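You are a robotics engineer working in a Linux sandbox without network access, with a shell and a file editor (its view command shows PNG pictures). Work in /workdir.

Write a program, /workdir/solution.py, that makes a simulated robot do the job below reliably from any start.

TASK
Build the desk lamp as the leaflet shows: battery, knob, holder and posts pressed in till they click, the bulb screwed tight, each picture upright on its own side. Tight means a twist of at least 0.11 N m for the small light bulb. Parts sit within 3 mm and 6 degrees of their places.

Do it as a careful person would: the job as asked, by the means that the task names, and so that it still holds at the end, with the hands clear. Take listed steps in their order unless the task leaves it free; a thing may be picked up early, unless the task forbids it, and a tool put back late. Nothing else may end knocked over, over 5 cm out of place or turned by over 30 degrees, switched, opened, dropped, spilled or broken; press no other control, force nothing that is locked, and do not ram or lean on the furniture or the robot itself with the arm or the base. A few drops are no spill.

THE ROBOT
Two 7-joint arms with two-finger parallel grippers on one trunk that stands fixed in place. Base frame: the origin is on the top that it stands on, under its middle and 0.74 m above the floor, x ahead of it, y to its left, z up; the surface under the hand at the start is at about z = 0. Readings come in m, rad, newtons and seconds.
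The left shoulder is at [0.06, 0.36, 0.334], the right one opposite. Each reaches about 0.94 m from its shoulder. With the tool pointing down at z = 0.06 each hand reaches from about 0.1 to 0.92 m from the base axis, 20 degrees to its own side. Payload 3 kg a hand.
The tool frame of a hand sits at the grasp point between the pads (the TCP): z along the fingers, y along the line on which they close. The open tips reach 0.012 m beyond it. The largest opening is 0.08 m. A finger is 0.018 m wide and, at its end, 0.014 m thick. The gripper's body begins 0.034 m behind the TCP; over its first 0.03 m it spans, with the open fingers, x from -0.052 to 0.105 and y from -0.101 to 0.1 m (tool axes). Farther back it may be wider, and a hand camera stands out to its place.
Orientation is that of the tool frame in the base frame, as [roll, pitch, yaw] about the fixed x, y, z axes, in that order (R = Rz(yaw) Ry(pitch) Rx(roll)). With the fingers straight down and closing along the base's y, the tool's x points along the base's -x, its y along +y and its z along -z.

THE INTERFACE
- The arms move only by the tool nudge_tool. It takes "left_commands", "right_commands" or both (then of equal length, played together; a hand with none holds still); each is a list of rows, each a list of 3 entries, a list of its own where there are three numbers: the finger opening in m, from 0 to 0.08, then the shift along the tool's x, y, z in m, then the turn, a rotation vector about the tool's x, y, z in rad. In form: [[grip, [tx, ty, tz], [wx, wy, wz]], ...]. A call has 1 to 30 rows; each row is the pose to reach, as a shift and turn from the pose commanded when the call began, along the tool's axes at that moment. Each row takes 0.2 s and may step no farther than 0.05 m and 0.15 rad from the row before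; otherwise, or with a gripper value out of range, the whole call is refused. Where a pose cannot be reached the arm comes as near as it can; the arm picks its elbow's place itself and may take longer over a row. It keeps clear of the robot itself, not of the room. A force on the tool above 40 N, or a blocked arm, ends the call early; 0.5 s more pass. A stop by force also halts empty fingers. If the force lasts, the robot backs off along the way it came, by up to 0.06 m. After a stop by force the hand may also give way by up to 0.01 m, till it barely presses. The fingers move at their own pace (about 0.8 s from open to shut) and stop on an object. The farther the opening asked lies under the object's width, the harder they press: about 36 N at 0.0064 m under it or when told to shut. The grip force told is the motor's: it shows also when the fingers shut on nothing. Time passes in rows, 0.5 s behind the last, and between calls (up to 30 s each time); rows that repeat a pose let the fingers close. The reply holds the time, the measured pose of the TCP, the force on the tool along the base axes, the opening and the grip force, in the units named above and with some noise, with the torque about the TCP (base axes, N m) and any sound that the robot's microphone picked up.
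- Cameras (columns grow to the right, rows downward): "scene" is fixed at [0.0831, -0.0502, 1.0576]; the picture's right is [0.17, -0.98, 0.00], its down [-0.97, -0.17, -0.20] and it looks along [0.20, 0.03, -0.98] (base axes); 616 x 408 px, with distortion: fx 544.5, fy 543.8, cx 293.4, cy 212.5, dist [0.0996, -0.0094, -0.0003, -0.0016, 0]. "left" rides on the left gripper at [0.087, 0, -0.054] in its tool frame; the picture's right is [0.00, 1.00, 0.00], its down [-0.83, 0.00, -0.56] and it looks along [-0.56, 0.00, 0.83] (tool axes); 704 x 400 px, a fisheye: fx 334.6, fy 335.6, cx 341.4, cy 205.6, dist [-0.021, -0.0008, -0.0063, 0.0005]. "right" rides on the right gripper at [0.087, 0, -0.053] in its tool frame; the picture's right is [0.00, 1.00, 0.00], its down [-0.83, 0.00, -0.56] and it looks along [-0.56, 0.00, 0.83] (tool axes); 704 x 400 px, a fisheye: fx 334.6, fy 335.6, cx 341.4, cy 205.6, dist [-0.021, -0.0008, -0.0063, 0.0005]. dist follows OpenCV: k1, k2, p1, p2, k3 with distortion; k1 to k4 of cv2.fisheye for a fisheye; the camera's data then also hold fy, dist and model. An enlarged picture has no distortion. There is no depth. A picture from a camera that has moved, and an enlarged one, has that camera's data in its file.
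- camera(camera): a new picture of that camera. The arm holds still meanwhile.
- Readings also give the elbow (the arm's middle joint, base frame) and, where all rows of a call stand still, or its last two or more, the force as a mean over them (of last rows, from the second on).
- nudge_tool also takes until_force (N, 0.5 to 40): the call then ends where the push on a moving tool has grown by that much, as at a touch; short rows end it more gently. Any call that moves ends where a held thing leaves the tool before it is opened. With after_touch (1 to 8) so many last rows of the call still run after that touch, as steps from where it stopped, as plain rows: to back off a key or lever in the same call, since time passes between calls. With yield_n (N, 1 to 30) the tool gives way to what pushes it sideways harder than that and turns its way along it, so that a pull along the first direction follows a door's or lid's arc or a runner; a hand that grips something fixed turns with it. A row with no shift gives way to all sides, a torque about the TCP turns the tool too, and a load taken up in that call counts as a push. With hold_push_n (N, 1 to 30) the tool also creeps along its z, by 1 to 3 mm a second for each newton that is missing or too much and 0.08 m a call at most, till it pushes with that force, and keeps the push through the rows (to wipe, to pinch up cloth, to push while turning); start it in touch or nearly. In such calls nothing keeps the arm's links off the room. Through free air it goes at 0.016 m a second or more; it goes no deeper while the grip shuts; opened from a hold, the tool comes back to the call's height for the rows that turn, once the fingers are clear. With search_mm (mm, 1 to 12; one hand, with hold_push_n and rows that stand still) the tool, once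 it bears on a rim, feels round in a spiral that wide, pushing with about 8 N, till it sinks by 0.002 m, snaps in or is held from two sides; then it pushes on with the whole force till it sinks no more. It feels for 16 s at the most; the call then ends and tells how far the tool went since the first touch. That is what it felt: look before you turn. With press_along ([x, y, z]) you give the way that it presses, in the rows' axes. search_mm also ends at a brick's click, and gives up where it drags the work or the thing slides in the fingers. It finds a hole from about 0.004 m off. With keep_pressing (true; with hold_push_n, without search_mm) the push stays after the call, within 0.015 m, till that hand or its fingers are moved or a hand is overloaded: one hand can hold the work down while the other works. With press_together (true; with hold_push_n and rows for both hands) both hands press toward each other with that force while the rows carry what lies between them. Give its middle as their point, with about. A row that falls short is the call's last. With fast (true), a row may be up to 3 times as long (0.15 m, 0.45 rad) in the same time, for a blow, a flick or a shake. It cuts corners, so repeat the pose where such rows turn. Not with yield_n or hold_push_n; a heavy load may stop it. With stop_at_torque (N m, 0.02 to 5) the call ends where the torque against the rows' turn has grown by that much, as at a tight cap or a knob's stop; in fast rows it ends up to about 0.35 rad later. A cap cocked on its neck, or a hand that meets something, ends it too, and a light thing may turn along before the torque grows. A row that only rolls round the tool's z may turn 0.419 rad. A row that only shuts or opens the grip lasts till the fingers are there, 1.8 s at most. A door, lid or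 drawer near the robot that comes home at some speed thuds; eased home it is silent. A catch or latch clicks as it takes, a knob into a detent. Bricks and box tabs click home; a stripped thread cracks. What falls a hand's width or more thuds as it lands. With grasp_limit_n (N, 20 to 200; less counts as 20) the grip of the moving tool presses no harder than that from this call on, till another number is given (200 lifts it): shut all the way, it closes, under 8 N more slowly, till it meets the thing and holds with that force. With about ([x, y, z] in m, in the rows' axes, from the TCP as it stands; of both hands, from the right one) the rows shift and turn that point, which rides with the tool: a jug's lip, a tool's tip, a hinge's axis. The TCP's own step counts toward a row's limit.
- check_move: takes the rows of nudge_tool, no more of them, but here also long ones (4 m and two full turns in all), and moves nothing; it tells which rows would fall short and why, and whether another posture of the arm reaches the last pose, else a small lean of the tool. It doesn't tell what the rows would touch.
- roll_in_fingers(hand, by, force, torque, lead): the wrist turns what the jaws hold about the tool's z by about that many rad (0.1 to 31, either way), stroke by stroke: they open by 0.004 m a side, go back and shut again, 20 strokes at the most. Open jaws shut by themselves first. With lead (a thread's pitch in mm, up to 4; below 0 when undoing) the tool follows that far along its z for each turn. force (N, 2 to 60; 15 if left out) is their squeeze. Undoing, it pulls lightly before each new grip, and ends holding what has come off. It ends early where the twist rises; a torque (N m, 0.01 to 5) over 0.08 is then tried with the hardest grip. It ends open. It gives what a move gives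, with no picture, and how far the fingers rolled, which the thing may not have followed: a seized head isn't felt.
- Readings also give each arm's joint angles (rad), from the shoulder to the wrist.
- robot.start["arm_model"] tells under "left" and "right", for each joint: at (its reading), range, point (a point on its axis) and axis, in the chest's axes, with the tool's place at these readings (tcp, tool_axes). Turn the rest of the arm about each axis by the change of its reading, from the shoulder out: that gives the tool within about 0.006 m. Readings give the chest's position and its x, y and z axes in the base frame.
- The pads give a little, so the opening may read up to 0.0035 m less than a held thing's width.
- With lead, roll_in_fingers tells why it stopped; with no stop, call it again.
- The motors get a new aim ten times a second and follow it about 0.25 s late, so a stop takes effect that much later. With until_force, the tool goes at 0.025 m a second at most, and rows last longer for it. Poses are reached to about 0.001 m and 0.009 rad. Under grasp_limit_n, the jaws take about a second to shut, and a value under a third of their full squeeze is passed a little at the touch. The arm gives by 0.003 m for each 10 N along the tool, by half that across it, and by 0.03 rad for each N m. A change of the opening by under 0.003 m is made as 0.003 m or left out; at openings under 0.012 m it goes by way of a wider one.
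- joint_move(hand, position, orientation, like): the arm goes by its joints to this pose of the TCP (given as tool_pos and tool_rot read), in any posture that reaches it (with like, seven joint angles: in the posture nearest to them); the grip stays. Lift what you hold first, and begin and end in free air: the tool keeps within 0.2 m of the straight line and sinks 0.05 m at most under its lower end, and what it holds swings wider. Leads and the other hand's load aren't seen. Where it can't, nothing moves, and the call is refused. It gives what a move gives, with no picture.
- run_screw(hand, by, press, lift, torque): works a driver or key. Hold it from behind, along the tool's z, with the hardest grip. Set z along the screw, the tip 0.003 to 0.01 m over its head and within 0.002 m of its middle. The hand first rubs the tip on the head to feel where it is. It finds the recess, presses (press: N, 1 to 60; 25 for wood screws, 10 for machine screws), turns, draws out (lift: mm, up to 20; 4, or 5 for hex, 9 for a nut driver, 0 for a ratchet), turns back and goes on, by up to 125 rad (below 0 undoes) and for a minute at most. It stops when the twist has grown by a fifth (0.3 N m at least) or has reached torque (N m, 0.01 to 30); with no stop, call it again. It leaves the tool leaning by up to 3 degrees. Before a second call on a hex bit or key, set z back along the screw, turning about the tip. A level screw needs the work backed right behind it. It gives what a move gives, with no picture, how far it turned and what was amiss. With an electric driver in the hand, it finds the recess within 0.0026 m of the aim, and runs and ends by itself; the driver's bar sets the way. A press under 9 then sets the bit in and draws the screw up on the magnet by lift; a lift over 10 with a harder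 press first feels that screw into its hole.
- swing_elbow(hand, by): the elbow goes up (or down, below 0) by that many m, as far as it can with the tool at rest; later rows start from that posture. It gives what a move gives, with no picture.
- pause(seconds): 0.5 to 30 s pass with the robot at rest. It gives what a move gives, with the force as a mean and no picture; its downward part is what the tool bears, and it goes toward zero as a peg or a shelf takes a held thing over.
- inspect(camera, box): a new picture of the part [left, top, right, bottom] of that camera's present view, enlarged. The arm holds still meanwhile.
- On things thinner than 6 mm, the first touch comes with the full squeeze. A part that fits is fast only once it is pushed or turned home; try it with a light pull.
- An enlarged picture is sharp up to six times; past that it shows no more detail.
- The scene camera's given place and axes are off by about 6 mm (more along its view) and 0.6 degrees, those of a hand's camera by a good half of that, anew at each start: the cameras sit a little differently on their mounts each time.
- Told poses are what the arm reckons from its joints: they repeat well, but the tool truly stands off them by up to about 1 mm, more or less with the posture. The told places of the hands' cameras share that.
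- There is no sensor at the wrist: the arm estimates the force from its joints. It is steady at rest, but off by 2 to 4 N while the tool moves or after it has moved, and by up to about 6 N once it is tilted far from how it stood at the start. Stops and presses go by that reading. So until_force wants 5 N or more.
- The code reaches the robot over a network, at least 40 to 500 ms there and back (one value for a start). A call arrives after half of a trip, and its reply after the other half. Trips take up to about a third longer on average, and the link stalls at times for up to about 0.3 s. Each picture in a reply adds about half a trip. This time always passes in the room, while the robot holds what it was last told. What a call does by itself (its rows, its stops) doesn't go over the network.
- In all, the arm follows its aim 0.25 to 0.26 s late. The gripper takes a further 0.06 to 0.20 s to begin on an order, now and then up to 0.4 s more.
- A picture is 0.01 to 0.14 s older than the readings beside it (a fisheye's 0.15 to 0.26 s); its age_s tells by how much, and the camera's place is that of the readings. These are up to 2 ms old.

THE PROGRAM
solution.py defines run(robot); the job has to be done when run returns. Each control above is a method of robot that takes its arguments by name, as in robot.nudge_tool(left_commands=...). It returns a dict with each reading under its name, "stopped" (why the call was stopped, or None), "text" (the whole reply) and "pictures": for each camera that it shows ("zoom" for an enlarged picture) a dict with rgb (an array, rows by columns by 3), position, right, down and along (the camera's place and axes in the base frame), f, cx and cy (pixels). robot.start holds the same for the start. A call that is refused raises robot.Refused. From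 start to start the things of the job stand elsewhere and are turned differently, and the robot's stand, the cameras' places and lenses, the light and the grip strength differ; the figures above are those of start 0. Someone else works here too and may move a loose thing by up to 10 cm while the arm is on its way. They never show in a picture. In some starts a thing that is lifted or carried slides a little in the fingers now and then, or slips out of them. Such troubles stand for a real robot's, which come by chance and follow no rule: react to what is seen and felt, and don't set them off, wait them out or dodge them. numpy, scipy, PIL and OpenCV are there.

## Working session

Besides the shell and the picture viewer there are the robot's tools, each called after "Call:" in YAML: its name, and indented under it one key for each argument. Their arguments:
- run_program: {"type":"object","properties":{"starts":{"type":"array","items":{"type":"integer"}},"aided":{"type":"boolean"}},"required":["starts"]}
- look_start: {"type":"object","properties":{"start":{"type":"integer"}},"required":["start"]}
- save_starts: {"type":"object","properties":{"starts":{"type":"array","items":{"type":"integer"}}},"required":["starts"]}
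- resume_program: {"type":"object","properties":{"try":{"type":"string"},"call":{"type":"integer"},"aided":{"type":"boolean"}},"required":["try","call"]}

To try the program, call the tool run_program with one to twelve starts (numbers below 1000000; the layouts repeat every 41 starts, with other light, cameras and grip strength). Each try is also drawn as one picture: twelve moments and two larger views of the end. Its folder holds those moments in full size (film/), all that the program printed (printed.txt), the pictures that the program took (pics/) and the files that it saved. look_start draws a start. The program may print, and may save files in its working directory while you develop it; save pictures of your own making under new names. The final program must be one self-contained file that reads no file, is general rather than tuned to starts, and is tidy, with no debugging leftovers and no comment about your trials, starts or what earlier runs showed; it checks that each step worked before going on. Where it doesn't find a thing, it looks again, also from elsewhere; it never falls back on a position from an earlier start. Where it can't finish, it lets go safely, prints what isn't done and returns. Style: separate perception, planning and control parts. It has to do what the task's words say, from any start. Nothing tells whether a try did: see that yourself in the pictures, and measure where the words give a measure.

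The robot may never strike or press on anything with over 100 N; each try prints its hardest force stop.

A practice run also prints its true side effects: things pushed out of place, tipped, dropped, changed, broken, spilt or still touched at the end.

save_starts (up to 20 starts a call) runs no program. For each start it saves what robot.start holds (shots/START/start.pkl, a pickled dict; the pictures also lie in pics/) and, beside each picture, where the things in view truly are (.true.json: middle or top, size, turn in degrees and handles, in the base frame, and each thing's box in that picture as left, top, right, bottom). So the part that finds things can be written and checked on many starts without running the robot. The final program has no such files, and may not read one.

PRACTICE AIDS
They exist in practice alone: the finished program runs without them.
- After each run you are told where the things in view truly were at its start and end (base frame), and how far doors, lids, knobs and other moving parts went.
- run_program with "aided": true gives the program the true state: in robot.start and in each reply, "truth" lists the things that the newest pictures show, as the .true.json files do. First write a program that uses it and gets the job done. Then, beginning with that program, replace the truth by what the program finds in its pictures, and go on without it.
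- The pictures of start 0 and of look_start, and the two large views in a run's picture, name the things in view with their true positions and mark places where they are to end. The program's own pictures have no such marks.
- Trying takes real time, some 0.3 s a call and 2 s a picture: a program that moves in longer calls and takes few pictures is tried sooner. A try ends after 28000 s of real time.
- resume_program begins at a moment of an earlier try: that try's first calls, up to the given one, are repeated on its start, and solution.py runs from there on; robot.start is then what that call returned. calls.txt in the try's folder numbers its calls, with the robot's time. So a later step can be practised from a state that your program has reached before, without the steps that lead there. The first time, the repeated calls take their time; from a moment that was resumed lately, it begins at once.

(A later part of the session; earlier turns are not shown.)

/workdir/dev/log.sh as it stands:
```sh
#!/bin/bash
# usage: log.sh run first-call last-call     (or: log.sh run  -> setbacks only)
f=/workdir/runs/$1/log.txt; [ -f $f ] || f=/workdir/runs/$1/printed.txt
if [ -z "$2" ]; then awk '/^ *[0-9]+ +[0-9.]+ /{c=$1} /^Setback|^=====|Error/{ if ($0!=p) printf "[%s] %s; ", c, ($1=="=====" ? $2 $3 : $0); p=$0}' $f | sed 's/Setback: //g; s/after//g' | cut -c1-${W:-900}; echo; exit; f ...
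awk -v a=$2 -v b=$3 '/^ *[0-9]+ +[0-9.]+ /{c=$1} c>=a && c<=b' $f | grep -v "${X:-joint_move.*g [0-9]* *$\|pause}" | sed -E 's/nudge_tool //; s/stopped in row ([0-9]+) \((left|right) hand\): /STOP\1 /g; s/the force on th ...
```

View /workdir/runs/041_start36/film.png

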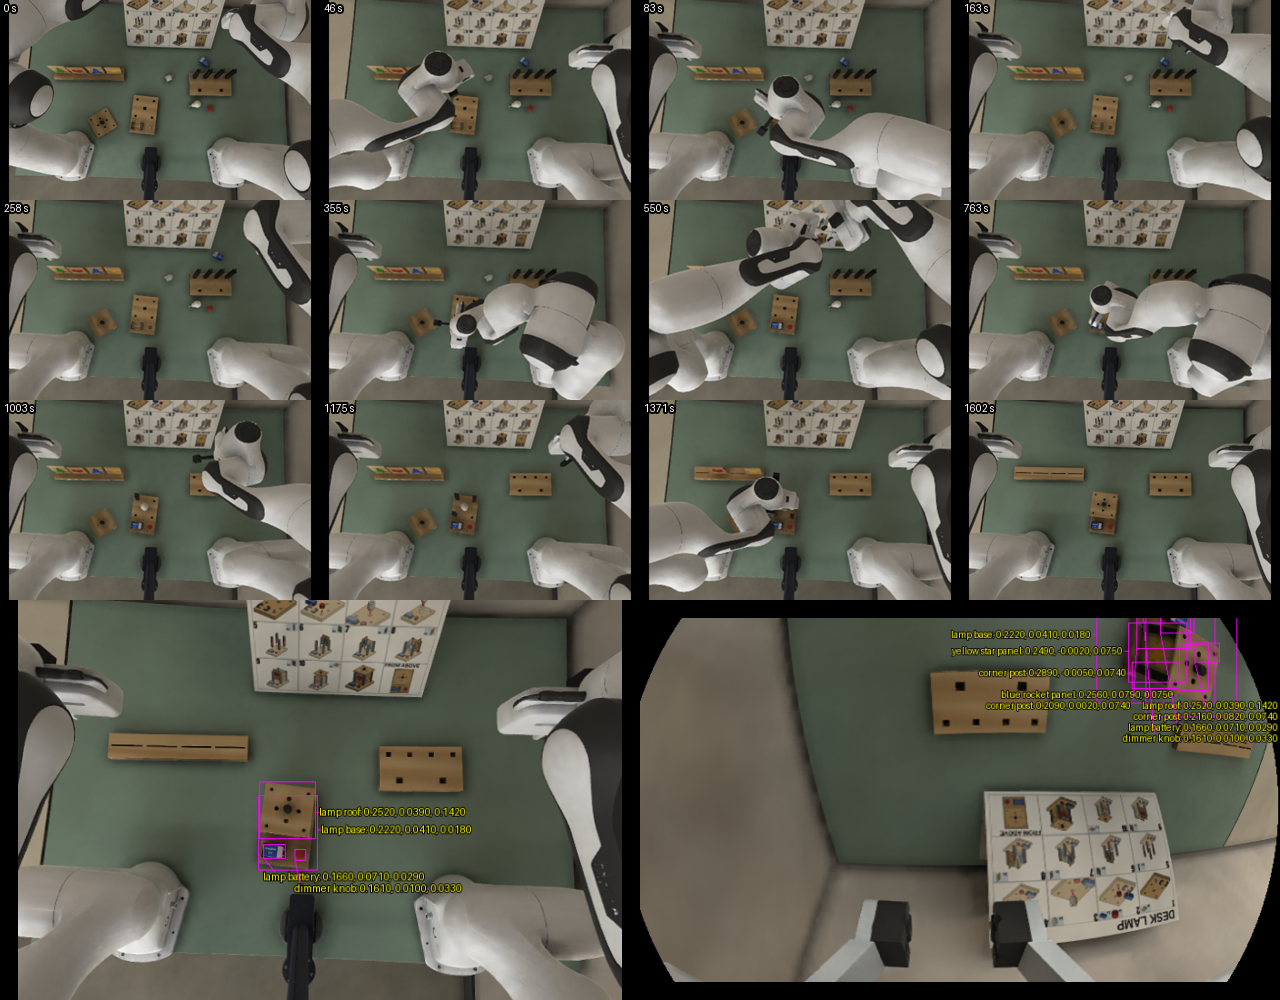

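```bash
cd /workdir/dev; X=pause W=200 ./log.sh 041_start34 170 300 | head -120
```

```text
 170 323.5 hand_over left [469.3 76.9 156.5] F [-0.7 -0.5 2. ] Mz 0.04 w 26.6 g 38 rows 3 [0.35 -0.1 60.2 0.4 -0.0 -1.8 ] 
 171 325.9 travel right joint_move [447.9 -61.6 456.6] F [-1.6 -2. 0. ] Mz -0.16 w 32.3 g 0 
 172 328.3 travel right joint_move [437.4 18.8 246.4] F [-1.2 -1.3 -1.1] Mz 0.15 w 32.3 g 0 
 173 330.6 travel right [437.4 18.4 206.3] F [-1.1 0.5 -0.7] Mz -0.09 w 32.3 g 0 rows 2 [-15.92 27.4 24.3 0. 0. 0. ] {'uf': 10.0} 
 174 331.9 hand_over right [437.4 18.4 206.4] F [-1.2 0.4 -0.7] Mz -0.09 w 60.4 g 0 rows 1 [0. 0. -0. 0. 0. 0.] 
 fit 25 (call 176) gauge HOLDER match 0.59 moved [-0.27 0.4 0.2 4.8 -37.1 7. ]
 fit 26 (call 177) taker HOLDER match 0.77 moved [-1.25 1.1 0.9 0.2 -3.7 1.1]
 178 336.2 close_on right [446.6 33.8 193.8] F [-1.5 -0.5 -0.8] Mz -0.03 w 39.1 g 0 rows 1 [1.33 -0.7 22.7 -38.6 -9.9 0.8] {'uf': 8.0} 
 180 340.4 close_on right [460.6 59. 170.7] F [-2.5 -0.7 -1.4] Mz -0.18 w 39.1 g 0 rows 12 [0. -0. 35.97 -1.7 -1.1 2.1] {'uf': 8.0} 
 181 341.7 shut right [460.7 58.8 170.6] F [-2.3 -0.6 -1.3] Mz -0.42 w 26.2 g 38 rows 1 [0. 0. 0. 0. 0. -0.] 
 183 343.9 let_go left [469.4 76.8 156.9] F [-0.4 -0.7 1.7] Mz 0.01 w 37.6 g 0 rows 1 [0. -0. 0. -0. -0. -0.] 
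 184 345.2 let_go left [492.3 119.2 193.5] F [0.3 -0.7 1.7] Mz -0.12 w 37.6 g 0 rows 3 [0. -0. -60. -0. -0. -0.] 
 185 346.9 travel left [492.1 119. 253.5] F [-1.5 -0.1 3.4] Mz 0.03 w 37.6 g 0 rows 2 [-47.56 0.1 -36.5 -0. -0. -0. ] 
 186 349.4 travel left joint_move [423.6 219.9 385.4] F [0.3 1.4 1.6] Mz 0.05 w 37.6 g 0 
 187 351.8 travel left joint_move [329.8 342.4 470.1] F [0.1 2.5 -0.4] Mz 0.05 w 37.6 g 0 
 188 352.9 travel right [460.3 58.5 231.1] F [-2.6 0.4 -0.6] Mz -0.17 w 26.2 g 38 rows 2 [23.4 -39.67 -38.4 0. 0. -0. ] 
 190 355.6 travel right [453.3 45.3 273.8] F [-0.2 0.6 -0.5] Mz -0.05 w 26.2 g 38 rows 2 [11.7 -19.84 -39.2 0. 0. -0. ] {'uf': 10.0} 
Setback: joint_move was refused: it found no way there; nothing moved
 192 361.0 travel right [445.5 32. 316.4] F [-0.8 0. -2. ] Mz -0.10 w 26.2 g 38 rows 2 [11.7 -19.84 -39.2 0. 0. -0. ] {'uf': 10.0} 
Setback: joint_move was refused: it found no way there; nothing moved
 194 364.2 travel right [438.4 18.7 359.3] F [-1.3 -0.1 -0.3] Mz -0.15 w 26.2 g 38 rows 2 [11.7 -19.84 -39.2 0. 0. -0. ] {'uf': 10.0} 
Setback: joint_move was refused: it found no way there; nothing moved
 196 367.0 travel right [431.1 5.2 402.7] F [-1.5 -0.1 -0.5] Mz -0.19 w 26.2 g 38 rows 2 [11.7 -19.84 -39.2 0. 0. -0. ] {'uf': 10.0} 
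Setback: joint_move was refused: it found no way there; nothing moved
 198 370.2 travel right [423.6 -8.7 444.6] F [-1.7 0. -1.1] Mz -0.18 w 26.2 g 38 rows 2 [11.7 -19.84 -39.2 0. 0. -0. ] {'uf': 10.0} 
Setback: joint_move was refused: it found no way there; nothing moved
 200 373.0 travel right [417.2 -18. 474.9] F [-0.6 0.8 -0.3] Mz -0.23 w 26.2 g 38 rows 2 [11.7 -19.84 -39.2 0. 0. -0. ] {'uf': 10.0} {'right hand out of reach, approached as far as the arm can': 'row 
Setback: the right arm fell short
 201 376.3 travel right joint_move [489.5 80. 347.2] F [-0.4 -0.5 -0.8] Mz -0.13 w 26.2 g 38 
 203 378.9 travel right [481.2 65.6 388.8] F [-1.4 -1.1 -1. ] Mz -0.10 w 26.2 g 38 rows 2 [24.16 4.8 -37.1 -0. 0. 0. ] {'uf': 10.0} 
Setback: joint_move was refused: it found no way there; nothing moved
 205 381.6 travel right [472.8 51.1 430.2] F [-1.4 -1. -1.5] Mz -0.16 w 26.2 g 38 rows 2 [24.16 4.8 -37.1 -0. 0. 0. ] {'uf': 10.0} 
Setback: joint_move was refused: it found no way there; nothing moved
 207 384.8 travel right [464.3 37.2 471.9] F [-1.1 0.3 -1. ] Mz -0.29 w 26.2 g 38 rows 2 [24.16 4.8 -37.1 -0. 0. 0. ] {'uf': 10.0} 
Setback: joint_move was refused: it found no way there; nothing moved
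 209 388.1 travel right [456.4 22.8 513.5] F [-1.4 0.6 -1.7] Mz -0.10 w 26.2 g 38 rows 2 [24.16 4.8 -37.1 -0. 0. 0. ] {'uf': 10.0} 
Setback: joint_move was refused: it found no way there; nothing moved
 211 389.7 travel right [454.9 21.4 516.7] F [-1.2 -0.8 -1.1] Mz -0.05 w 26.2 g 38 rows 2 [24.16 4.8 -37.1 -0. 0. 0. ] {'uf': 10.0} {'right hand out of reach, approached as far as the arm can': 'row 1
Setback: the right arm fell short
 212 393.2 travel right joint_move [602.5 6.4 460.1] F [-2.1 0.4 -1.3] Mz -0.27 w 26.2 g 38 
 213 395.6 travel right joint_move [520.6 -76.7 484.2] F [-0.6 -0.8 -1.4] Mz -0.09 w 26.2 g 39 
 214 397.7 travel right joint_move [329.6 -342.2 470.6] F [-0.1 -0.6 -0.3] Mz -0.17 w 26.2 g 38 
 215 399.5 travel left joint_move [400.6 171.2 493.4] F [-0.5 1.1 1.4] Mz 0.15 w 37.6 g 0 
 216 401.3 travel left joint_move [379.5 -48.9 453.2] F [1.6 1.7 1.5] Mz 0.05 w 37.6 g 0 
 219 404.9 travel left joint_move [379.8 100.3 453.6] F [2.1 1.8 -0.2] Mz 0.06 w 37.6 g 0 
 222 408.8 travel left joint_move [371.1 331.2 454.9] F [0.3 1.9 0.9] Mz 0.11 w 37.6 g 0 
 225 434.5 travel left joint_move [330.2 341.8 469.8] F [0. 0.2 0.6] Mz -0.08 w 37.6 g 0 
 226 437.4 travel right joint_move [397. -131.1 395.5] F [1.3 -1.5 0.4] Mz -0.05 w 25.8 g 38 
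 227 440.3 travel right joint_move [284.6 95.4 223.2] F [0.8 -1.1 0.1] Mz -0.22 w 25.8 g 38 
 228 446.5 travel right [285. 94.8 84.2] F [1.1 -1.1 1.3] Mz -0.12 w 25.8 g 38 rows 6 [67.12 0. 122.8 0. 0. 0. ] {'uf': 10.0} 
 fit 27 (call 230) gauge HOLDER match 0.69 moved [-0.13 0.1 0.6 2.6 -0.0 -191.4]
 231 451.1 put_down right [285.4 95.4 33.1] F [2.5 -2. 2.2] Mz -0.22 w 25.8 g 38 rows 3 [24.88 -0.3 45.1 -4.3 -1.8 187.6] {'uf': 6.0} 
 232 452.2 let_go right [285.3 95.5 32. ] F [2.4 -0.7 0.7] Mz -0.21 w 36.9 g 0 rows 1 [-0. 0. -0. -0. 0. -0.] 
 233 453.4 let_go right [305. 115.7 84.9] F [0.6 -1.2 0.1] Mz -0.25 w 36.9 g 0 rows 3 [-0. 0. -60. -0. 0. -0.] 
 234 454.5 put_down right [305.2 116. 85. ] F [1. -1. -0.1] Mz -0.23 w 60.0 g 0 rows 1 [0. 0. -0. -0. 0. -0.] 
 235 456.3 travel right [305.1 115.6 205.4] F [1.9 -0.6 0.6] Mz -0.12 w 60.0 g 0 rows 5 [-56.45 11.2 -105.3 -0. 0. -0. ] 
 236 459.2 travel right joint_move [399.6 -66.7 348.8] F [2.2 -0.6 -0.1] Mz -0.25 w 60.0 g 0 
 237 462.1 travel right joint_move [370.6 -249.6 456.3] F [1.3 -0.5 -0.1] Mz -0.13 w 60.0 g 0 
 240 465.2 travel right joint_move [379.1 -49.1 455.3] F [0.2 -1.7 0.5] Mz -0.04 w 60.0 g 0 
 243 468.9 travel right joint_move [329.4 -342.9 469.9] F [0.8 -0.9 0.3] Mz -0.01 w 60.0 g 0 
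 244 471.0 travel left joint_move [379.7 100.9 453.4] F [0.7 1.2 0.7] Mz 0.05 w 37.6 g 0 
 247 474.3 travel left joint_move [370.5 331.4 455.4] F [1.7 0.4 -0.2] Mz -0.01 w 37.6 g 0 
 250 504.9 travel left joint_move [427.3 155.7 317.5] F [0.7 2.3 2. ] Mz 0.18 w 37.6 g 0 
 251 506.6 travel left joint_move [346.4 -25.7 197.6] F [0. 1.6 0.6] Mz 0.04 w 37.6 g 0 
 252 508.9 travel left [345.5 -26. 158.1] F [1.8 1.8 0.2] Mz 0.07 w 37.6 g 0 rows 2 [-2.05 0.1 39.9 -0. -0. 0. ] {'uf': 10.0} 
 fit 28 (call 254) berth HOLDER match 0.04 moved [0.19 -0.1 0.1 2.8 2. 0.1]
 255 511.7 travel left [346. -25.4 198.4] F [0.6 1.7 -1. ] Mz 0.09 w 37.6 g 0 rows 2 [2.05 -0.1 -39.9 -0. -0. 0. ] 
 256 514.6 travel left joint_move [363.2 -54.4 199.3] F [0.6 0.4 -0.1] Mz 0.07 w 37.6 g 0 
 257 517.5 travel left joint_move [380.2 -80.3 197.8] F [0.3 2.2 0.3] Mz 0.10 w 37.6 g 0 
 258 519.8 travel left [380.5 -80.2 158.1] F [0. 1.7 0.7] Mz 0.09 w 37.6 g 0 rows 2 [-2.05 0.1 39.9 -0. -0. 0. ] {'uf': 10.0} 
 fit 29 (call 260) berth HOLDER match 0.03 moved [-0.22 -0.2 0.2 0.9 -1.1 -0.0]
 leads [[296.0, 94.0], [16.0, 34.0], [455.0, -76.0], [724.0, 178.0], [658.0, 185.0], [72.0, 279.0]] 2s
 261 526.1 travel left [380.9 -79.8 197.5] F [0.3 -0.6 0.8] Mz 0.02 w 37.6 g 0 rows 2 [2.05 -0.1 -39.9 -0. -0. 0. ] 
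 262 529.1 travel left joint_move [443.4 151. 371.7] F [1.4 0.1 1.1] Mz 0.02 w 37.6 g 0 
 263 532.3 travel left joint_move [330. 342. 469.9] F [1.5 0.3 1.4] Mz 0.07 w 37.6 g 0 
 264 534.3 travel right joint_move [420.3 -124.3 403.4] F [0.5 -2.6 -0.3] Mz -0.18 w 60.0 g 0 
 265 536.4 travel right joint_move [314.4 124. 205.5] F [1.6 -2.1 0.5] Mz -0.13 w 60.0 g 0 
 266 539.5 travel right [314.2 123.7 145.8] F [1.9 -1.6 -0.2] Mz -0.06 w 60.0 g 0 rows 3 [-31.26 -0.2 51.2 -0. -0. 0. ] {'uf': 10.0} 
 269 542.3 travel right [314.3 123.3 205.6] F [2. -1.8 0. ] Mz -0.29 w 60.0 g 0 rows 3 [31.26 0.2 -51.2 -0. -0. 0. ] 
 270 545.2 travel right joint_move [321.1 130.7 198.7] F [1.1 -2.3 0.3] Mz -0.13 w 60.0 g 0 
 271 548.2 travel right joint_move [323.7 131.1 201.2] F [-0.5 -1.3 0.3] Mz -0.03 w 60.0 g 0 
 272 551.2 travel right [323.9 130.9 142.2] F [1.2 -2.6 -1.3] Mz 0.12 w 60.0 g 0 rows 3 [3.12 -0.1 59.9 -0. -0. 0. ] {'uf': 10.0} 
 275 553.8 travel right [323.8 131.5 201.8] F [-0.3 -2.3 -0.2] Mz 0.02 w 60.0 g 0 rows 2 [-3.12 0.1 -59.9 -0. -0. 0. ] 
 276 556.5 travel right joint_move [335.7 70.4 202.2] F [-0.1 -0.2 -1.1] Mz 0.02 w 60.0 g 0 
 277 559.5 travel right [335.4 70.1 142.1] F [-0.6 -2.3 1. ] Mz 0.00 w 60.0 g 0 rows 3 [3.12 -0.1 59.9 -0. -0. -0. ] {'uf': 10.0} 
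 280 562.2 travel right [335.2 70.1 202.2] F [-0.5 -2. -1.2] Mz 0.01 w 60.0 g 0 rows 2 [-3.12 0.1 -59.9 -0. -0. -0. ] 
 281 565.1 travel right joint_move [294.3 89.1 201.9] F [-0.3 -1.4 0.2] Mz -0.05 w 60.0 g 0 
 282 568.1 travel right joint_move [251.1 104.5 202. ] F [0.8 -2.1 0.1] Mz -0.06 w 60.0 g 0 
 283 571.2 travel right [251.2 104.2 141.3] F [-0.1 -1.6 -0.4] Mz 0.17 w 60.0 g 0 rows 3 [3.12 -0.1 59.9 -0. 0. -0. ] {'uf': 10.0} 
 study score 0.75 at [298.78 95.8 14. ] z axis [0.9 0.3 -0. ] 6s
 fit 30 (call 268) study HOLDER match 0.78 moved [-0. 0.22 2.7 -79.4 0. 0. ]
 fit 31 (call 274) study HOLDER match 0.67 moved [-0. 0.22 2.7 -79.4 0. 0. ]
 fit 32 (call 279) study HOLDER match 0.67 moved [-0. 0.22 2.7 -79.4 0. 0. ]
 fit 33 (call 285) study HOLDER match 0.65 moved [-0. 0.22 2.7 -79.4 0. 0. ]
 286 581.2 travel right [251.2 104. 201.5] F [-0.5 -2.5 -0.2] Mz -0.04 w 60.0 g 0 rows 3 [-3.12 0.1 -59.9 -0. 0. -0. ] 
 287 583.0 travel right joint_move [291.6 93.4 213.9] F [0. -1.7 0.4] Mz -0.06 w 60.0 g 0 
 288 589.3 travel right [291.5 92.9 74.3] F [0.3 -1.1 -0.7] Mz 0.11 w 60.0 g 0 rows 6 [0. -0. 140. -0. -0. -0.] {'uf': 10.0} 
 289 590.2 pick right [291.5 93. 74.6] F [0.3 -1.1 -0.7] Mz 0.11 w 60.0 g 0 rows 1 [0. -0. 0. -0. -0. -0.] 
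 fit 34 (call 291) locate HOLDER match 0.77 moved [-0.2 0.37 0.3 0.4 -0.6 1.7]
 292 594.1 travel right joint_move [289. 100. 76.6] F [0.9 -2.4 -0.7] Mz 0.01 w 60.0 g 0 
 293 595.0 pick right [289.1 100. 76.7] F [1. -2.3 -0.7] Mz 0.00 w 60.0 g 0 rows 1 [0. 0. -0. -0. 0. 0.] 
 fit 35 (call 295) locate HOLDER match 0.84 moved [-0.14 0.1 -0.0 0.5 -0.5 -0.4]
 296 598.3 close_on right [289.9 97. 51.3] F [0.3 -1.4 -0.9] Mz 0.09 w 38.8 g 0 rows 2 [0.08 -0.3 25.2 -1.0 1.1 1.1] {'uf': 8.0} 
 298 602.5 close_on right [291.2 94.1 16.3] F [-0.7 -2.3 0. ] Mz 0.01 w 38.8 g 0 rows 12 [-0.18 0.1 34.9 -1.0 1.1 1.1] {'uf': 8.0} 
 299 603.6 shut right [291.2 93.9 16.4] F [-0.2 -1.8 -0.1] Mz -0.01 w 26.2 g 38 rows 1 [-0. -0. 0. 0. -0. 0.] 
```

```bash
cd /workdir/dev; cat p5_plan.py
```

```text
# ======================================================================================
# Planning: the robot's body, the room it has, postures and routes
# ======================================================================================

def spheres(first, last, radius, count):
    """A row of spheres (x, y, z, radius) from one point to another, given in mm."""
    return np.c_[np.linspace(first, last, count), np.full(count, radius)] * MM


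def finger_spheres(opening):
    one = np.vstack([spheres((x, y, 7), (x, y, -6), 5, 3) for x in (-4.2, 4.2) for y in (5, 9)]
                    + [spheres((x, 15, -14), (x, 21, -33), 7, 4) for x in (-4, 4)])
    one[:, 1] += opening / 2
    return np.vstack([one, one * (1, -1, 1, 1)])


PALM_SPHERES = np.vstack(
    [spheres((x, -91, -47), (x, 91, -47), 14, 15) for x in (-7, 7)]
    + [spheres((0, -83, z), (0, 83, z), 24, 9) for z in (-62, -84)]
    + [spheres((-41, y, -60), (-41, y, -79), 14, 3) for y in (-6, 6)]
    + [spheres((88, y, -55), (95, y, -62), 21, 2) for y in (-3, 3)]
    + [spheres((30, 0, -94), (72, 0, -71), 10, 5), spheres((0, -76, -122), (0, 76, -122), 30, 7),
       spheres((0, 0, -135), (0, 0, -240), 50, 5)])


def hand_spheres(opening):
    return np.vstack([finger_spheres(opening), PALM_SPHERES])


def thing_spheres(thing):
    """Spheres that fill a thing's bulk."""
    parts = []
    for corners in thing.shape.bulk:
        low, high = corners.min(0), corners.max(0)
        radius = (high - low).min() / 2
        grid = [np.linspace(a + radius, b - radius, 1 + math.ceil((b - a - 2 * radius) / max(radius, 0.012) - 1e-6))
                for a, b in zip(low, high)]
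        centres = apply(thing.pose, np.stack(np.meshgrid(*grid), -1).reshape(-1, 3))
        parts.append(np.c_[centres, np.full(len(centres), 1.2 * radius)])
    return np.vstack(parts)


def carry(poses, balls):
    """Spheres given in a frame, for each of that frame's poses: n x spheres x 4."""
    centres = balls[:, :3] @ poses[:, :3, :3].transpose(0, 2, 1) + poses[:, None, :3, 3]
    return np.concatenate([centres, np.broadcast_to(balls[:, 3:], centres.shape[:2] + (1,))], 2)


def room_to_boxes(balls, boxes, enough=0.05):
    """For each set of spheres the least distance to the boxes (pose, corners), up to `enough`."""
    flat = balls.reshape(-1, 4)
    low, high = flat[:, :3] - flat[:, 3:] - enough, flat[:, :3] + flat[:, 3:] + enough
    room = np.full(len(flat), enough)
    for pose, corners in boxes:
        placed = apply(pose, corners)
        near = np.flatnonzero(low[:, 2] < placed[:, 2].max())
        near = near[((low[near] < placed.max(0)) & (high[near] > placed.min(0))).all(1)]
        local = apply(inv(pose), flat[near, :3])
        beyond = np.maximum(corners.min(0) - local, local - corners.max(0))
        distance = np.linalg.norm(np.maximum(beyond, 0), axis=1) + np.minimum(beyond.max(1), 0)
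        room[near] = np.minimum(room[near], distance - flat[near, 3])
    return room.reshape(balls.shape[:2]).min(1)


def room_between(a, b):
    """For each pair of sets of spheres (or one set against many) the least distance."""
    square = ((a[..., :3] ** 2).sum(-1)[..., None] + (b[..., :3] ** 2).sum(-1)[..., None, :]
              - 2 * a[..., :3] @ np.swapaxes(b[..., :3], -1, -2))
    return (np.sqrt(np.maximum(square, 0)) - a[..., 3:] - b[..., None, :, 3]).min((-1, -2))


class Chain:
    """Kinematics and bulk of one arm, from the model that the robot tells."""

    ELBOW_ROLLS = (0.0, 0.5, -0.5, 1.0, -1.0)
    JOINT_MARGIN = 0.07

    def __init__(self, start, hand):
        model = start["arm_model"][hand]
        chest = np.array(start["chest position"])
        self.at = np.array(model["at"])
        self.low, self.high = np.array(model["range"]).T
        self.points = np.array(model["point"]) + chest
        self.axes = unit(np.array(model["axis"]))
        self.tool = shift(*(np.array(model["tcp"]) + chest))
        self.tool[:3, :3] = Rotation.from_matrix(np.array(model["tool_axes"]).T).as_matrix()
        self.cross = np.cross(np.eye(3), self.axes[:, None, :])
        self.shoulder = self.points[0]
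        self.link_of, self.balls = self._link_spheres()

    def _link_spheres(self):
        point, axis = self.points, self.axes
        inward = -np.sign(self.shoulder[1]) * axis[5]
        upper = unit(point[2] - point[1])
        fore = axis[4] * np.sign(axis[4] @ (point[4] - point[3]))
        knee = point[4] - fore * (fore @ (point[4] - point[3]))
        rows = [(0, point[1] - 0.065 * axis[1], point[1] + 0.065 * axis[1], 0.07, 3),
                (1, point[1] + 0.08 * upper, point[2] - 0.05 * upper, 0.072, 3),
                (2, point[3] - 0.055 * axis[3], point[3] + 0.055 * axis[3], 0.074, 3),
                (3, knee + 0.04 * fore, knee + 0.19 * fore, 0.074, 3),
                (4, point[4] - 0.17 * fore + 0.045 * inward, point[4] + 0.085 * inward, 0.06, 4),
                (4, point[4] - 0.005 * inward, point[4] + 0.03 * inward, 0.066, 2)]
        return (np.concatenate([np.full(count, link) for link, _, _, _, count in rows]),
                np.vstack([np.c_[np.linspace(a, b, count), np.full(count, r)] for _, a, b, r, count in rows]))

    def links(self, q):
        """How each of the seven links is displaced at the postures q (n x 7): n x 7 x 4 x 4."""
        angle = (np.atleast_2d(q) - self.at)[..., None, None]
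        rot = np.eye(3) + np.sin(angle) * self.cross + (1 - np.cos(angle)) * (self.cross @ self.cross)
        out = np.zeros(angle.shape[:2] + (4, 4))
        out[..., :3, :3] = rot
        out[..., :3, 3] = self.points - (rot @ self.points[..., None])[..., 0]
        out[..., 3, 3] = 1
        for j in range(1, 7):
            out[:, j] = out[:, j - 1] @ out[:, j]
        return out

    def tool_at(self, q):
        return self.links(q)[:, 6] @ self.tool

    def spheres_at(self, q):
        links = self.links(q)[:, self.link_of]
        centres = (links[..., :3, :3] @ self.balls[:, :3, None])[..., 0] + links[..., :3, 3]
        return np.concatenate([centres, np.broadcast_to(self.balls[:, 3:], centres.shape[:2] + (1,))], 2)

    def solve(self, goals, seeds):
        """Postures for the tool poses, from the seeds and with their third joints kept; and which are valid."""
        q = np.array(np.broadcast_to(seeds, (len(goals), 7)))
        low, high = self.low + self.JOINT_MARGIN, self.high - self.JOINT_MARGIN
        todo = np.arange(len(q))
        for _ in range(25):
            links = self.links(q[todo])
            tool = links[:, 6] @ self.tool
            rot = Rotation.from_matrix(goals[todo, :3, :3] @ tool[:, :3, :3].transpose(0, 2, 1)).as_rotvec()
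            miss = np.c_[goals[todo, :3, 3] - tool[:, :3, 3], 0.3 * rot]
            axes = (links[..., :3, :3] @ self.axes[..., None])[..., 0]
            points = (links[..., :3, :3] @ self.points[..., None])[..., 0] + links[..., :3, 3]
            jac = np.concatenate([np.cross(axes, tool[:, None, :3, 3] - points), 0.3 * axes], 2)
            jac[:, 2] = 0
            step = (jac @ np.linalg.solve(jac.transpose(0, 2, 1) @ jac + 1e-4 * np.eye(6), miss[..., None]))[..., 0]
            q[todo] += step * np.minimum(1, 0.5 / (np.abs(step).max(1, keepdims=True) + 1e-9))
            q[:, :6] = np.clip(q[:, :6], low[:6], high[:6])
            todo = todo[np.linalg.norm(miss, axis=1) > 3e-4]
            if not len(todo):
                break
        valid = np.ones(len(q), bool)
        valid[todo] = False
        return q, valid

    def follow(self, paths, roll):
        """Postures along short tool paths (n x k x 4 x 4) with the given third joint; and which are valid."""
        away = paths[:, 0, :3, 3] - 0.2 * paths[:, 0, :3, 2] - self.shoulder
        q = np.tile([0.0, -0.1, roll, 2.3, 0.0, 0.95, 0.0], (len(paths), 1))
        q[:, 0] = self.axes[0, 2] * np.arctan2(away[:, 1], away[:, 0]) - 0.8 * roll
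        twist = self.tool_at(q)[:, :3, :3].transpose(0, 2, 1) @ paths[:, 0, :3, :3]
        q[:, 6] = (self.axes[6] @ self.tool[:3, 2]) * np.arctan2(twist[:, 1, 0] - twist[:, 0, 1],
                                                                 twist[:, 0, 0] + twist[:, 1, 1])
        postures, valid = np.zeros(paths.shape[:2] + (7,)), np.ones(len(paths), bool)
        middle = (self.low[6] + self.high[6]) / 2
        for k in range(paths.shape[1]):
            if valid.any():
                q[valid], valid[valid] = self.solve(paths[valid, k], q[valid])
            if k == 0:
                q[:, 6] = middle + (q[:, 6] - middle + math.pi) % (2 * math.pi) - math.pi
            postures[:, k] = q
        valid &= (np.abs(postures[..., 6] - middle) < self.high[6] - middle - 2 * self.JOINT_MARGIN).all(1)
        return postures, valid & (np.abs(np.diff(postures, axis=1)).max((1, 2), initial=0) < 0.9)

    def roll_to(self, q, angle):
        """The turn about the tool's z that brings the wrist to an angle from the middle of its range."""
        return angle - (self.axes[6] @ self.tool[:3, 2]) * (q[6] - (self.low[6] + self.high[6]) / 2)

    def strain(self, q):
        """How awkward postures are: near the joints' ends, or with the elbow or wrist rolled."""
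        to_end = np.minimum(q - self.low, self.high - q)
        return np.maximum(0, 1 - to_end / 0.4).sum(-1) + 0.5 * np.abs(q[..., 2]) + 0.15 * np.abs(q[..., 4])


class World:
    """Where things are believed to be, by name, and the bounds of the work top.

    `carriers` tells, for a part that sits in the stand, the rack or the base, which of them it moves with;
    `astray` names the things that have to be looked for again."""

    # An arm's foot, with some of the distance that the robot keeps from it.
    ARM_FOOT = [box((-160, 80), 130, (0, 300)), box((-160, 70), 160, (0, 170)), box((-160, 72), 190, (0, 25))]

    def __init__(self, shoulders):
        self.things, self.carriers, self.astray = {}, {}, set()
        self.right_wall, self.back_wall = -0.52, 0.75
        self.mounts = [box(100, 100, (0, 90)), box((-100, 84), 62, (88, 125)), box((-100, 28), 50, (0, 900)),
                       box((-250, 60), 260, (780, 1000))]
        self.mounts += [b + (x / MM, y / MM, 0) for x, y, _ in shoulders for b in self.ARM_FOOT]

    def put(self, name, thing, carrier=None):
        self.things[name], self.carriers[name] = thing, carrier

    def take(self, name):
        self.things.pop(name, None)
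        self.carriers.pop(name, None)

    def riders(self, name):
        return [rider for rider, carrier in self.carriers.items() if carrier == name]

    def move(self, name, pose):
        motion = pose @ inv(self.things[name].pose)
        for each in (name, *self.riders(name)):
            self.things[each] = Thing(self.things[each].shape, motion @ self.things[each].pose)

    @contextmanager
    def in_thought(self):
        """Whatever is moved or taken meanwhile is put back afterwards."""
        before = dict(self.things), dict(self.carriers)
        yield
        self.things, self.carriers = before

    def whole(self, name):
        """A thing with all that rides on it; between panels it is too dark to make anything out."""
        riders = [Thing(SHADE, self.things[name].pose) if each in PANELS else self.things[each] for each in self.riders(name)]
        return joined(self.things[name], *riders)

    def others(self, *names):
        return [thing for name, thing in self.things.items() if name not in names]

    def walls(self):
        return [(np.eye(4), box(4, (self.right_wall - 1, self.right_wall), 4)),
                (np.eye(4), box((self.back_wall, self.back_wall + 1), 4, 4))]

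    def is_open(self, point):
        """Whether a point lies over the table and outside all that is fixed."""
        fixed = self.boxes([name for name in self.things if name != "leaflet"])
        return room_to_boxes(np.r_[point, 0.0][None, None], fixed)[0] > 0

    def boxes(self, skip=()):
        return (self.walls() + [(np.eye(4), b * MM) for b in self.mounts]
                + [(thing.pose, b) for thing in self.others(*skip) for b in thing.shape.bulk])


@dataclass
class Route:
    """Straight up by `rise`, by the joints through the postures `stops`, then straight down by `fall`."""
    rise: float
    stops: list
    fall: float


def joint_span(a, b):
    """How far an arm goes between two postures; the wrist's joints count for less."""
    return np.abs((b - a) * (1, 1, 1, 1, 0.6, 0.6, 0.3)).max()


def detour(start, goal, free, lures):
    """Grows ways from both ends toward the postures `lures` till two of them meet; returns the stops, or None."""
    trees = [[start]], [[goal]]
    for lure, side in itertools.product(lures, (0, 1)):
        way = min(trees[side], key=lambda way: joint_span(way[-1], lure))
        tip = way[-1] + (lure - way[-1]) * min(1, 0.3 / joint_span(way[-1], lure))
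        if not free(way[-1], tip):
            continue
        trees[side].append([*way, tip])
        rest = min(trees[1 - side], key=lambda way: joint_span(way[-1], tip))
        if free(tip, rest[-1]):
            way, stops = [*way, tip, *rest[::-1]][::-1 if side else 1], []
            while len(way) > 1:
                way = way[next((k for k in range(len(way) - 1, 1, -1) if free(way[0], way[k])), 1):]
                stops.append(way[0])
            return stops
    return None


class Planner:
    """Judges tool poses and postures for one arm against the world and the other arm."""

    TABLE_GAP, CRUISING = 0.5 * MM, 0.185

    def __init__(self, world, chains):
        self.world, self.chains = world, chains
        self.homes = {hand: chain.follow((shift(0.33, 0.95 * chain.shoulder[1], 0.47) @ FINGERS_DOWN)[None, None], 0.0)[0][0, 0]
                      for hand, chain in chains.items()}

    def headroom(self, poses, balls):
        """How much lower than the tool poses a hand could go over the table."""
        placed = carry(poses, balls)
        return (placed[..., 2] - 1.15 * placed[..., 3]).min(1) - self.TABLE_GAP

    def hand_room(self, poses, balls, skip=()):
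        """The room round a hand at tool poses; below zero where it meets a thing or the table."""
        height = self.headroom(poses, balls)
        return np.where(height < 0, height, room_to_boxes(carry(poses, balls), self.world.boxes(skip)))

    def body(self, hand, q, balls):
        chain = self.chains[hand]
        return np.concatenate([chain.spheres_at(q), carry(chain.tool_at(q), balls)], 1)

    def arm_room(self, hand, q, other):
        """The room round an arm's links and wrist; `other` is the other arm's spheres, or None."""
        chain = self.chains[hand]
        body = self.body(hand, q, PALM_SPHERES[::2])
        links = body[:, :len(chain.balls)]
        room = np.minimum(room_to_boxes(links[:, chain.link_of >= 2], self.world.boxes()),
                          room_to_boxes(links, self.world.walls()))
        room = np.minimum(room, (links[..., 2] - links[..., 3]).min(1))
        room = np.minimum(room, room_between(body[:, len(chain.balls) - 2:], links[:, chain.link_of <= 1]))
        return room if other is None else np.minimum(room, room_between(body, other) - 0.01)

    def postures(self, hand, paths, other=None):
        """The best postures along each short tool path, and their cost (infinite where there are none)."""
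        chain = self.chains[hand]
        best, cost = np.zeros(paths.shape[:2] + (7,)), np.full(len(paths), np.inf)
        for roll in chain.ELBOW_ROLLS:
            todo = np.flatnonzero(cost > 0.5 * abs(roll) + 0.3)
            if not len(todo):
                break
            q, valid = chain.follow(paths[todo], roll)
            todo, q = todo[valid], q[valid]
            if len(todo):
                room = self.arm_room(hand, q.reshape(-1, 7), other).reshape(q.shape[:2]).min(1)
                price = np.where(room > 0.004, chain.strain(q).max(1) + np.maximum(0, 1 - room / 0.03), np.inf)
                better = price < cost[todo]
                best[todo[better]], cost[todo[better]] = q[better], price[better]
        return best, cost

    def route(self, hand, start, goal, balls, other):
        """A free way between two postures that passes high over the table, or None."""
        chain = self.chains[hand]

        def height(q):
            placed = carry(chain.tool_at(q), balls)
            return (placed[..., 2] - placed[..., 3]).min(1)

        def room(q):
            placed = carry(chain.tool_at(q), balls)
            around = np.minimum(room_to_boxes(placed, self.world.boxes()), room_between(placed, other))
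            return np.minimum(around, self.arm_room(hand, q, other) + 0.008)

        def column(q, up_to):
            """How far the tool can rise straight from a posture toward a height, and its posture there."""
            rises = np.arange(0, max(up_to - height(q)[0], 0) + 0.02, 0.02)
            raised, valid = chain.solve(np.array([shift(z=rise) for rise in rises]) @ chain.tool_at(q), q)
            rooms = room(raised)
            valid &= (rooms > min(rooms[0] - 0.003, 0.012)) & (np.abs(raised[:, 6] - q[6]) < 0.3)
            last = max(int(np.argmin(np.r_[valid, False])) - 1, 0)
            return float(rises[last]), raised[last]

        def judge(*ends):
            """A test for legs of a way between two postures, which allows for the little room that those may have."""
            had, floor = room(np.array(ends)), min(height(np.array(ends)).min(), self.CRUISING) - 0.03

            def free(a, b):
                q = np.linspace(a, b, 3 + int(joint_span(a, b) / 0.025))
                wanted = np.minimum(0.02, (had - 0.002 + 0.04 * np.abs(q[:, None] - ends).max(2)).min(1))
                return (height(q) > floor).all() and (room(q) > wanted).all()
            return free

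        if np.abs(goal - start).max() < 0.15 and judge(start, goal)(start, goal):
            return Route(0.0, [goal], 0.0)
        home = self.homes[hand]
        columns = [(*column(start, up_to), *column(goal, up_to)) for up_to in self.CRUISING + np.array([0, 0.09, 0.18, -0.1])]
        for via, (rise, first, fall, last) in itertools.product(([], [home]), columns):
            if all(map(judge(first, last), [first, *via], [*via, last])):
                return Route(rise, [*via, last], fall)
        scatter = np.random.default_rng(0).normal(size=(250, 7)) * (0.6, 0.5, 0.4, 0.5, 0.6, 0.5, 1.0)
        lures = np.clip((start + goal + home) / 3 + scatter, chain.low + 0.2, chain.high - 0.2)
        for rise, first, fall, last in columns[::3]:
            if stops := detour(first, last, judge(first, last), lures):
                return Route(rise, stops, fall)
        return None
```

```bash
cd /workdir/runs/041_start34; awk '/^--- 188 /,/^--- 192 /' texts.txt | cut -c1-400; awk '/^--- 201 /,/^--- 203 /' texts.txt | cut -c1-300;  awk '/^--- 211 /,/^--- 213 /' texts.txt | cut -c1-300; sed -n 186,214p calls.txt | cut -c1-300; grep -h "joint_move was refused" /workdir/runs/0{3[2-9],4*}*/log.txt | sort | uniq -c; grep -c "joint_move was refused" /workdir/runs/0{3[2-9],4*}*/log.txt | grep -v ":0"
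```

```text
--- 188 nudge_tool
clock: 352.9
left_tool_pos: [0.3301, 0.342, 0.4698]
left_tool_rot: [-3.14, -0.002, -3.138]
left_force: [-0.1, 1.9, 0.1]
left_torque: [-0.13, 0.01, 0.04]
left_grip_width: 0.0376
left_grasp_force: 0.1
left_joint angles: [0.063, -0.916, 0.002, 2.48, 0.003, 1.578, 0.068]
left_elbow: [-0.1398, 0.3721, 0.5921]
right_tool_pos: [0.4603, 0.0585, 0.2311]
right_tool_rot: [-2.341, -0.403, -0.15]
right_force: [-2.6, 0.4, -0.6]
right_torque: [-0.06, -0.15, -0.17]
right_grip_width: 0.0262
right_grasp_force: 38.1
right_joint angles: [0.791, 0.145, 0.086, 2.239, 2.258, 0.171, 1.784]
right_elbow: [0.1439, -0.2649, 0.6351]
right joints allow a turn about the tool's z of: [1.047, -5.585]
chest position: [0.0001, -0.0001, 0.3341]
chest axes: [[1.0, 0.0, 0.0], [0.0, 1.0, 0.0], [0.0, 0.0, 1.0]]
--- 190 nudge_tool
clock: 355.6
left_tool_pos: [0.33, 0.342, 0.4698]
left_tool_rot: [3.142, -0.002, -3.138]
left_force: [0.0, 2.1, -0.1]
left_torque: [-0.15, 0.03, 0.04]
left_grip_width: 0.0376
left_grasp_force: 0.0
left_joint angles: [0.063, -0.916, 0.002, 2.48, 0.002, 1.578, 0.068]
left_elbow: [-0.1398, 0.3721, 0.5921]
right_tool_pos: [0.4533, 0.0453, 0.2738]
right_tool_rot: [-2.341, -0.403, -0.152]
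right_force: [-0.2, 0.6, -0.5]
right_torque: [-0.19, -0.09, -0.05]
right_grip_width: 0.0262
right_grasp_force: 37.6
right_joint angles: [0.771, 0.021, 0.122, 2.314, 2.03, 0.138, 2.037]
right_elbow: [0.116, -0.291, 0.6479]
right joints allow a turn about the tool's z of: [0.0, -5.585]
chest position: [0.0001, -0.0001, 0.3341]
chest axes: [[1.0, 0.0, 0.0], [0.0, 1.0, 0.0], [0.0, 0.0, 1.0]]
--- 192 nudge_tool
--- 201 joint_move
clock: 376.3
left_tool_pos: [0.33, 0.342, 0.4698]
left_tool_rot: [3.142, -0.002, -3.138]
left_force: [0.2, 1.3, -0.1]
left_torque: [-0.09, -0.01, 0.01]
left_grip_width: 0.0376
left_grasp_force: 0.1
left_joint angles: [0.063, -0.916, 0.002, 2.48, 0.002, 1.578, 0.068]
left_elbow: [-0.1398, 0.3721, 0.5921]
right_tool_pos: [0.4895, 0.08, 0.3472]
right_tool_rot: [2.868, -0.937, 1.384]
right_force: [-0.4, -0.5, -0.8]
right_torque: [-0.08, -0.15, -0.13]
right_grip_width: 0.0262
right_grasp_force: 37.9
right_joint angles: [-0.515, 0.297, 1.504, 2.11, 1.895, -0.126, 0.768]
right_elbow: [0.1862, -0.336, 0.635]
chest position: [0.0001, -0.0001, 0.3341]
chest axes: [[1.0, 0.0, 0.0], [0.0, 1.0, 0.0], [0.0, 0.0, 1.0]]
--- 203 nudge_tool
--- 211 nudge_tool
clock: 389.7
left_tool_pos: [0.33, 0.3421, 0.4698]
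left_tool_rot: [-3.14, -0.002, -3.138]
left_force: [0.5, 1.3, -0.2]
left_torque: [-0.06, 0.0, 0.02]
left_grip_width: 0.0376
left_grasp_force: 0.0
left_joint angles: [0.063, -0.916, 0.002, 2.48, 0.002, 1.578, 0.068]
left_elbow: [-0.1398, 0.3721, 0.5921]
right_tool_pos: [0.4549, 0.0214, 0.5167]
right_tool_rot: [2.857, -0.946, 1.393]
right_force: [-1.2, -0.8, -1.1]
right_torque: [-0.09, -0.19, -0.05]
right_grip_width: 0.0262
right_grasp_force: 37.8
right_joint angles: [-1.04, 0.394, 2.009, 1.777, 2.841, -0.569, -0.267]
right_elbow: [0.169, -0.3989, 0.6389]
right hand out of reach, approached as far as the arm can: row 1 (row 1: joint 5, 6 at its end (1 is at the shoulder); short by 0.018 m and 0.0 rad)
right joints allow a turn about the tool's z of: [2.269, -3.491]
chest position: [0.0001, -0.0001, 0.3341]
chest axes: [[1.0, 0.0, 0.0], [0.0, 1.0, 0.0], [0.0, 0.0, 1.0]]
--- 212 joint_move
clock: 393.2
left_tool_pos: [0.3301, 0.342, 0.4698]
left_tool_rot: [3.142, -0.002, -3.138]
left_force: [0.0, 0.3, 2.3]
left_torque: [0.06, 0.02, -0.08]
left_grip_width: 0.0376
left_grasp_force: 0.1
left_joint angles: [0.063, -0.916, 0.002, 2.48, 0.002, 1.578, 0.068]
left_elbow: [-0.1398, 0.3721, 0.5921]
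right_tool_pos: [0.6025, 0.0064, 0.4601]
right_tool_rot: [1.962, -0.169, 2.299]
right_force: [-2.1, 0.4, -1.3]
right_torque: [-0.13, -0.2, -0.27]
right_grip_width: 0.0262
right_grasp_force: 38.3
right_joint angles: [-0.606, -0.03, 1.281, 2.007, 1.902, 0.131, -0.171]
right_elbow: [0.1172, -0.3029, 0.651]
chest position: [0.0001, -0.0001, 0.3341]
chest axes: [[1.0, 0.0, 0.0], [0.0, 1.0, 0.0], [0.0, 0.0, 1.0]]
--- 213 joint_move
186 349.4 s joint_move
187 351.8 s joint_move
188 352.9 s nudge_tool
189 355.6 s nudge_tool
190 361.0 s nudge_tool
191 364.2 s nudge_tool
192 367.0 s nudge_tool
193 370.2 s nudge_tool
194 373.0 s nudge_tool
195 376.3 s joint_move
196 378.9 s nudge_tool
197 381.6 s nudge_tool
198 384.8 s nudge_tool
199 388.1 s nudge_tool
200 389.7 s nudge_tool
201 393.2 s joint_move
202 395.6 s joint_move
203 397.7 s joint_move
204 399.5 s joint_move
205 401.3 s joint_move
206 402.5 s pause
207 402.6 s inspect
208 404.9 s joint_move
209 406.1 s pause
210 406.2 s inspect
211 408.8 s joint_move
212 410.0 s pause
213 410.1 s inspect
214 434.5 s joint_move
     18 Setback: joint_move was refused: it found no way there; nothing moved
/workdir/runs/032_start5/log.txt:4
/workdir/runs/037_start42/log.txt:3
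/workdir/runs/039_start9/log.txt:1
/workdir/runs/041_start34/log.txt:9
/workdir/runs/041_start70/log.txt:1
```

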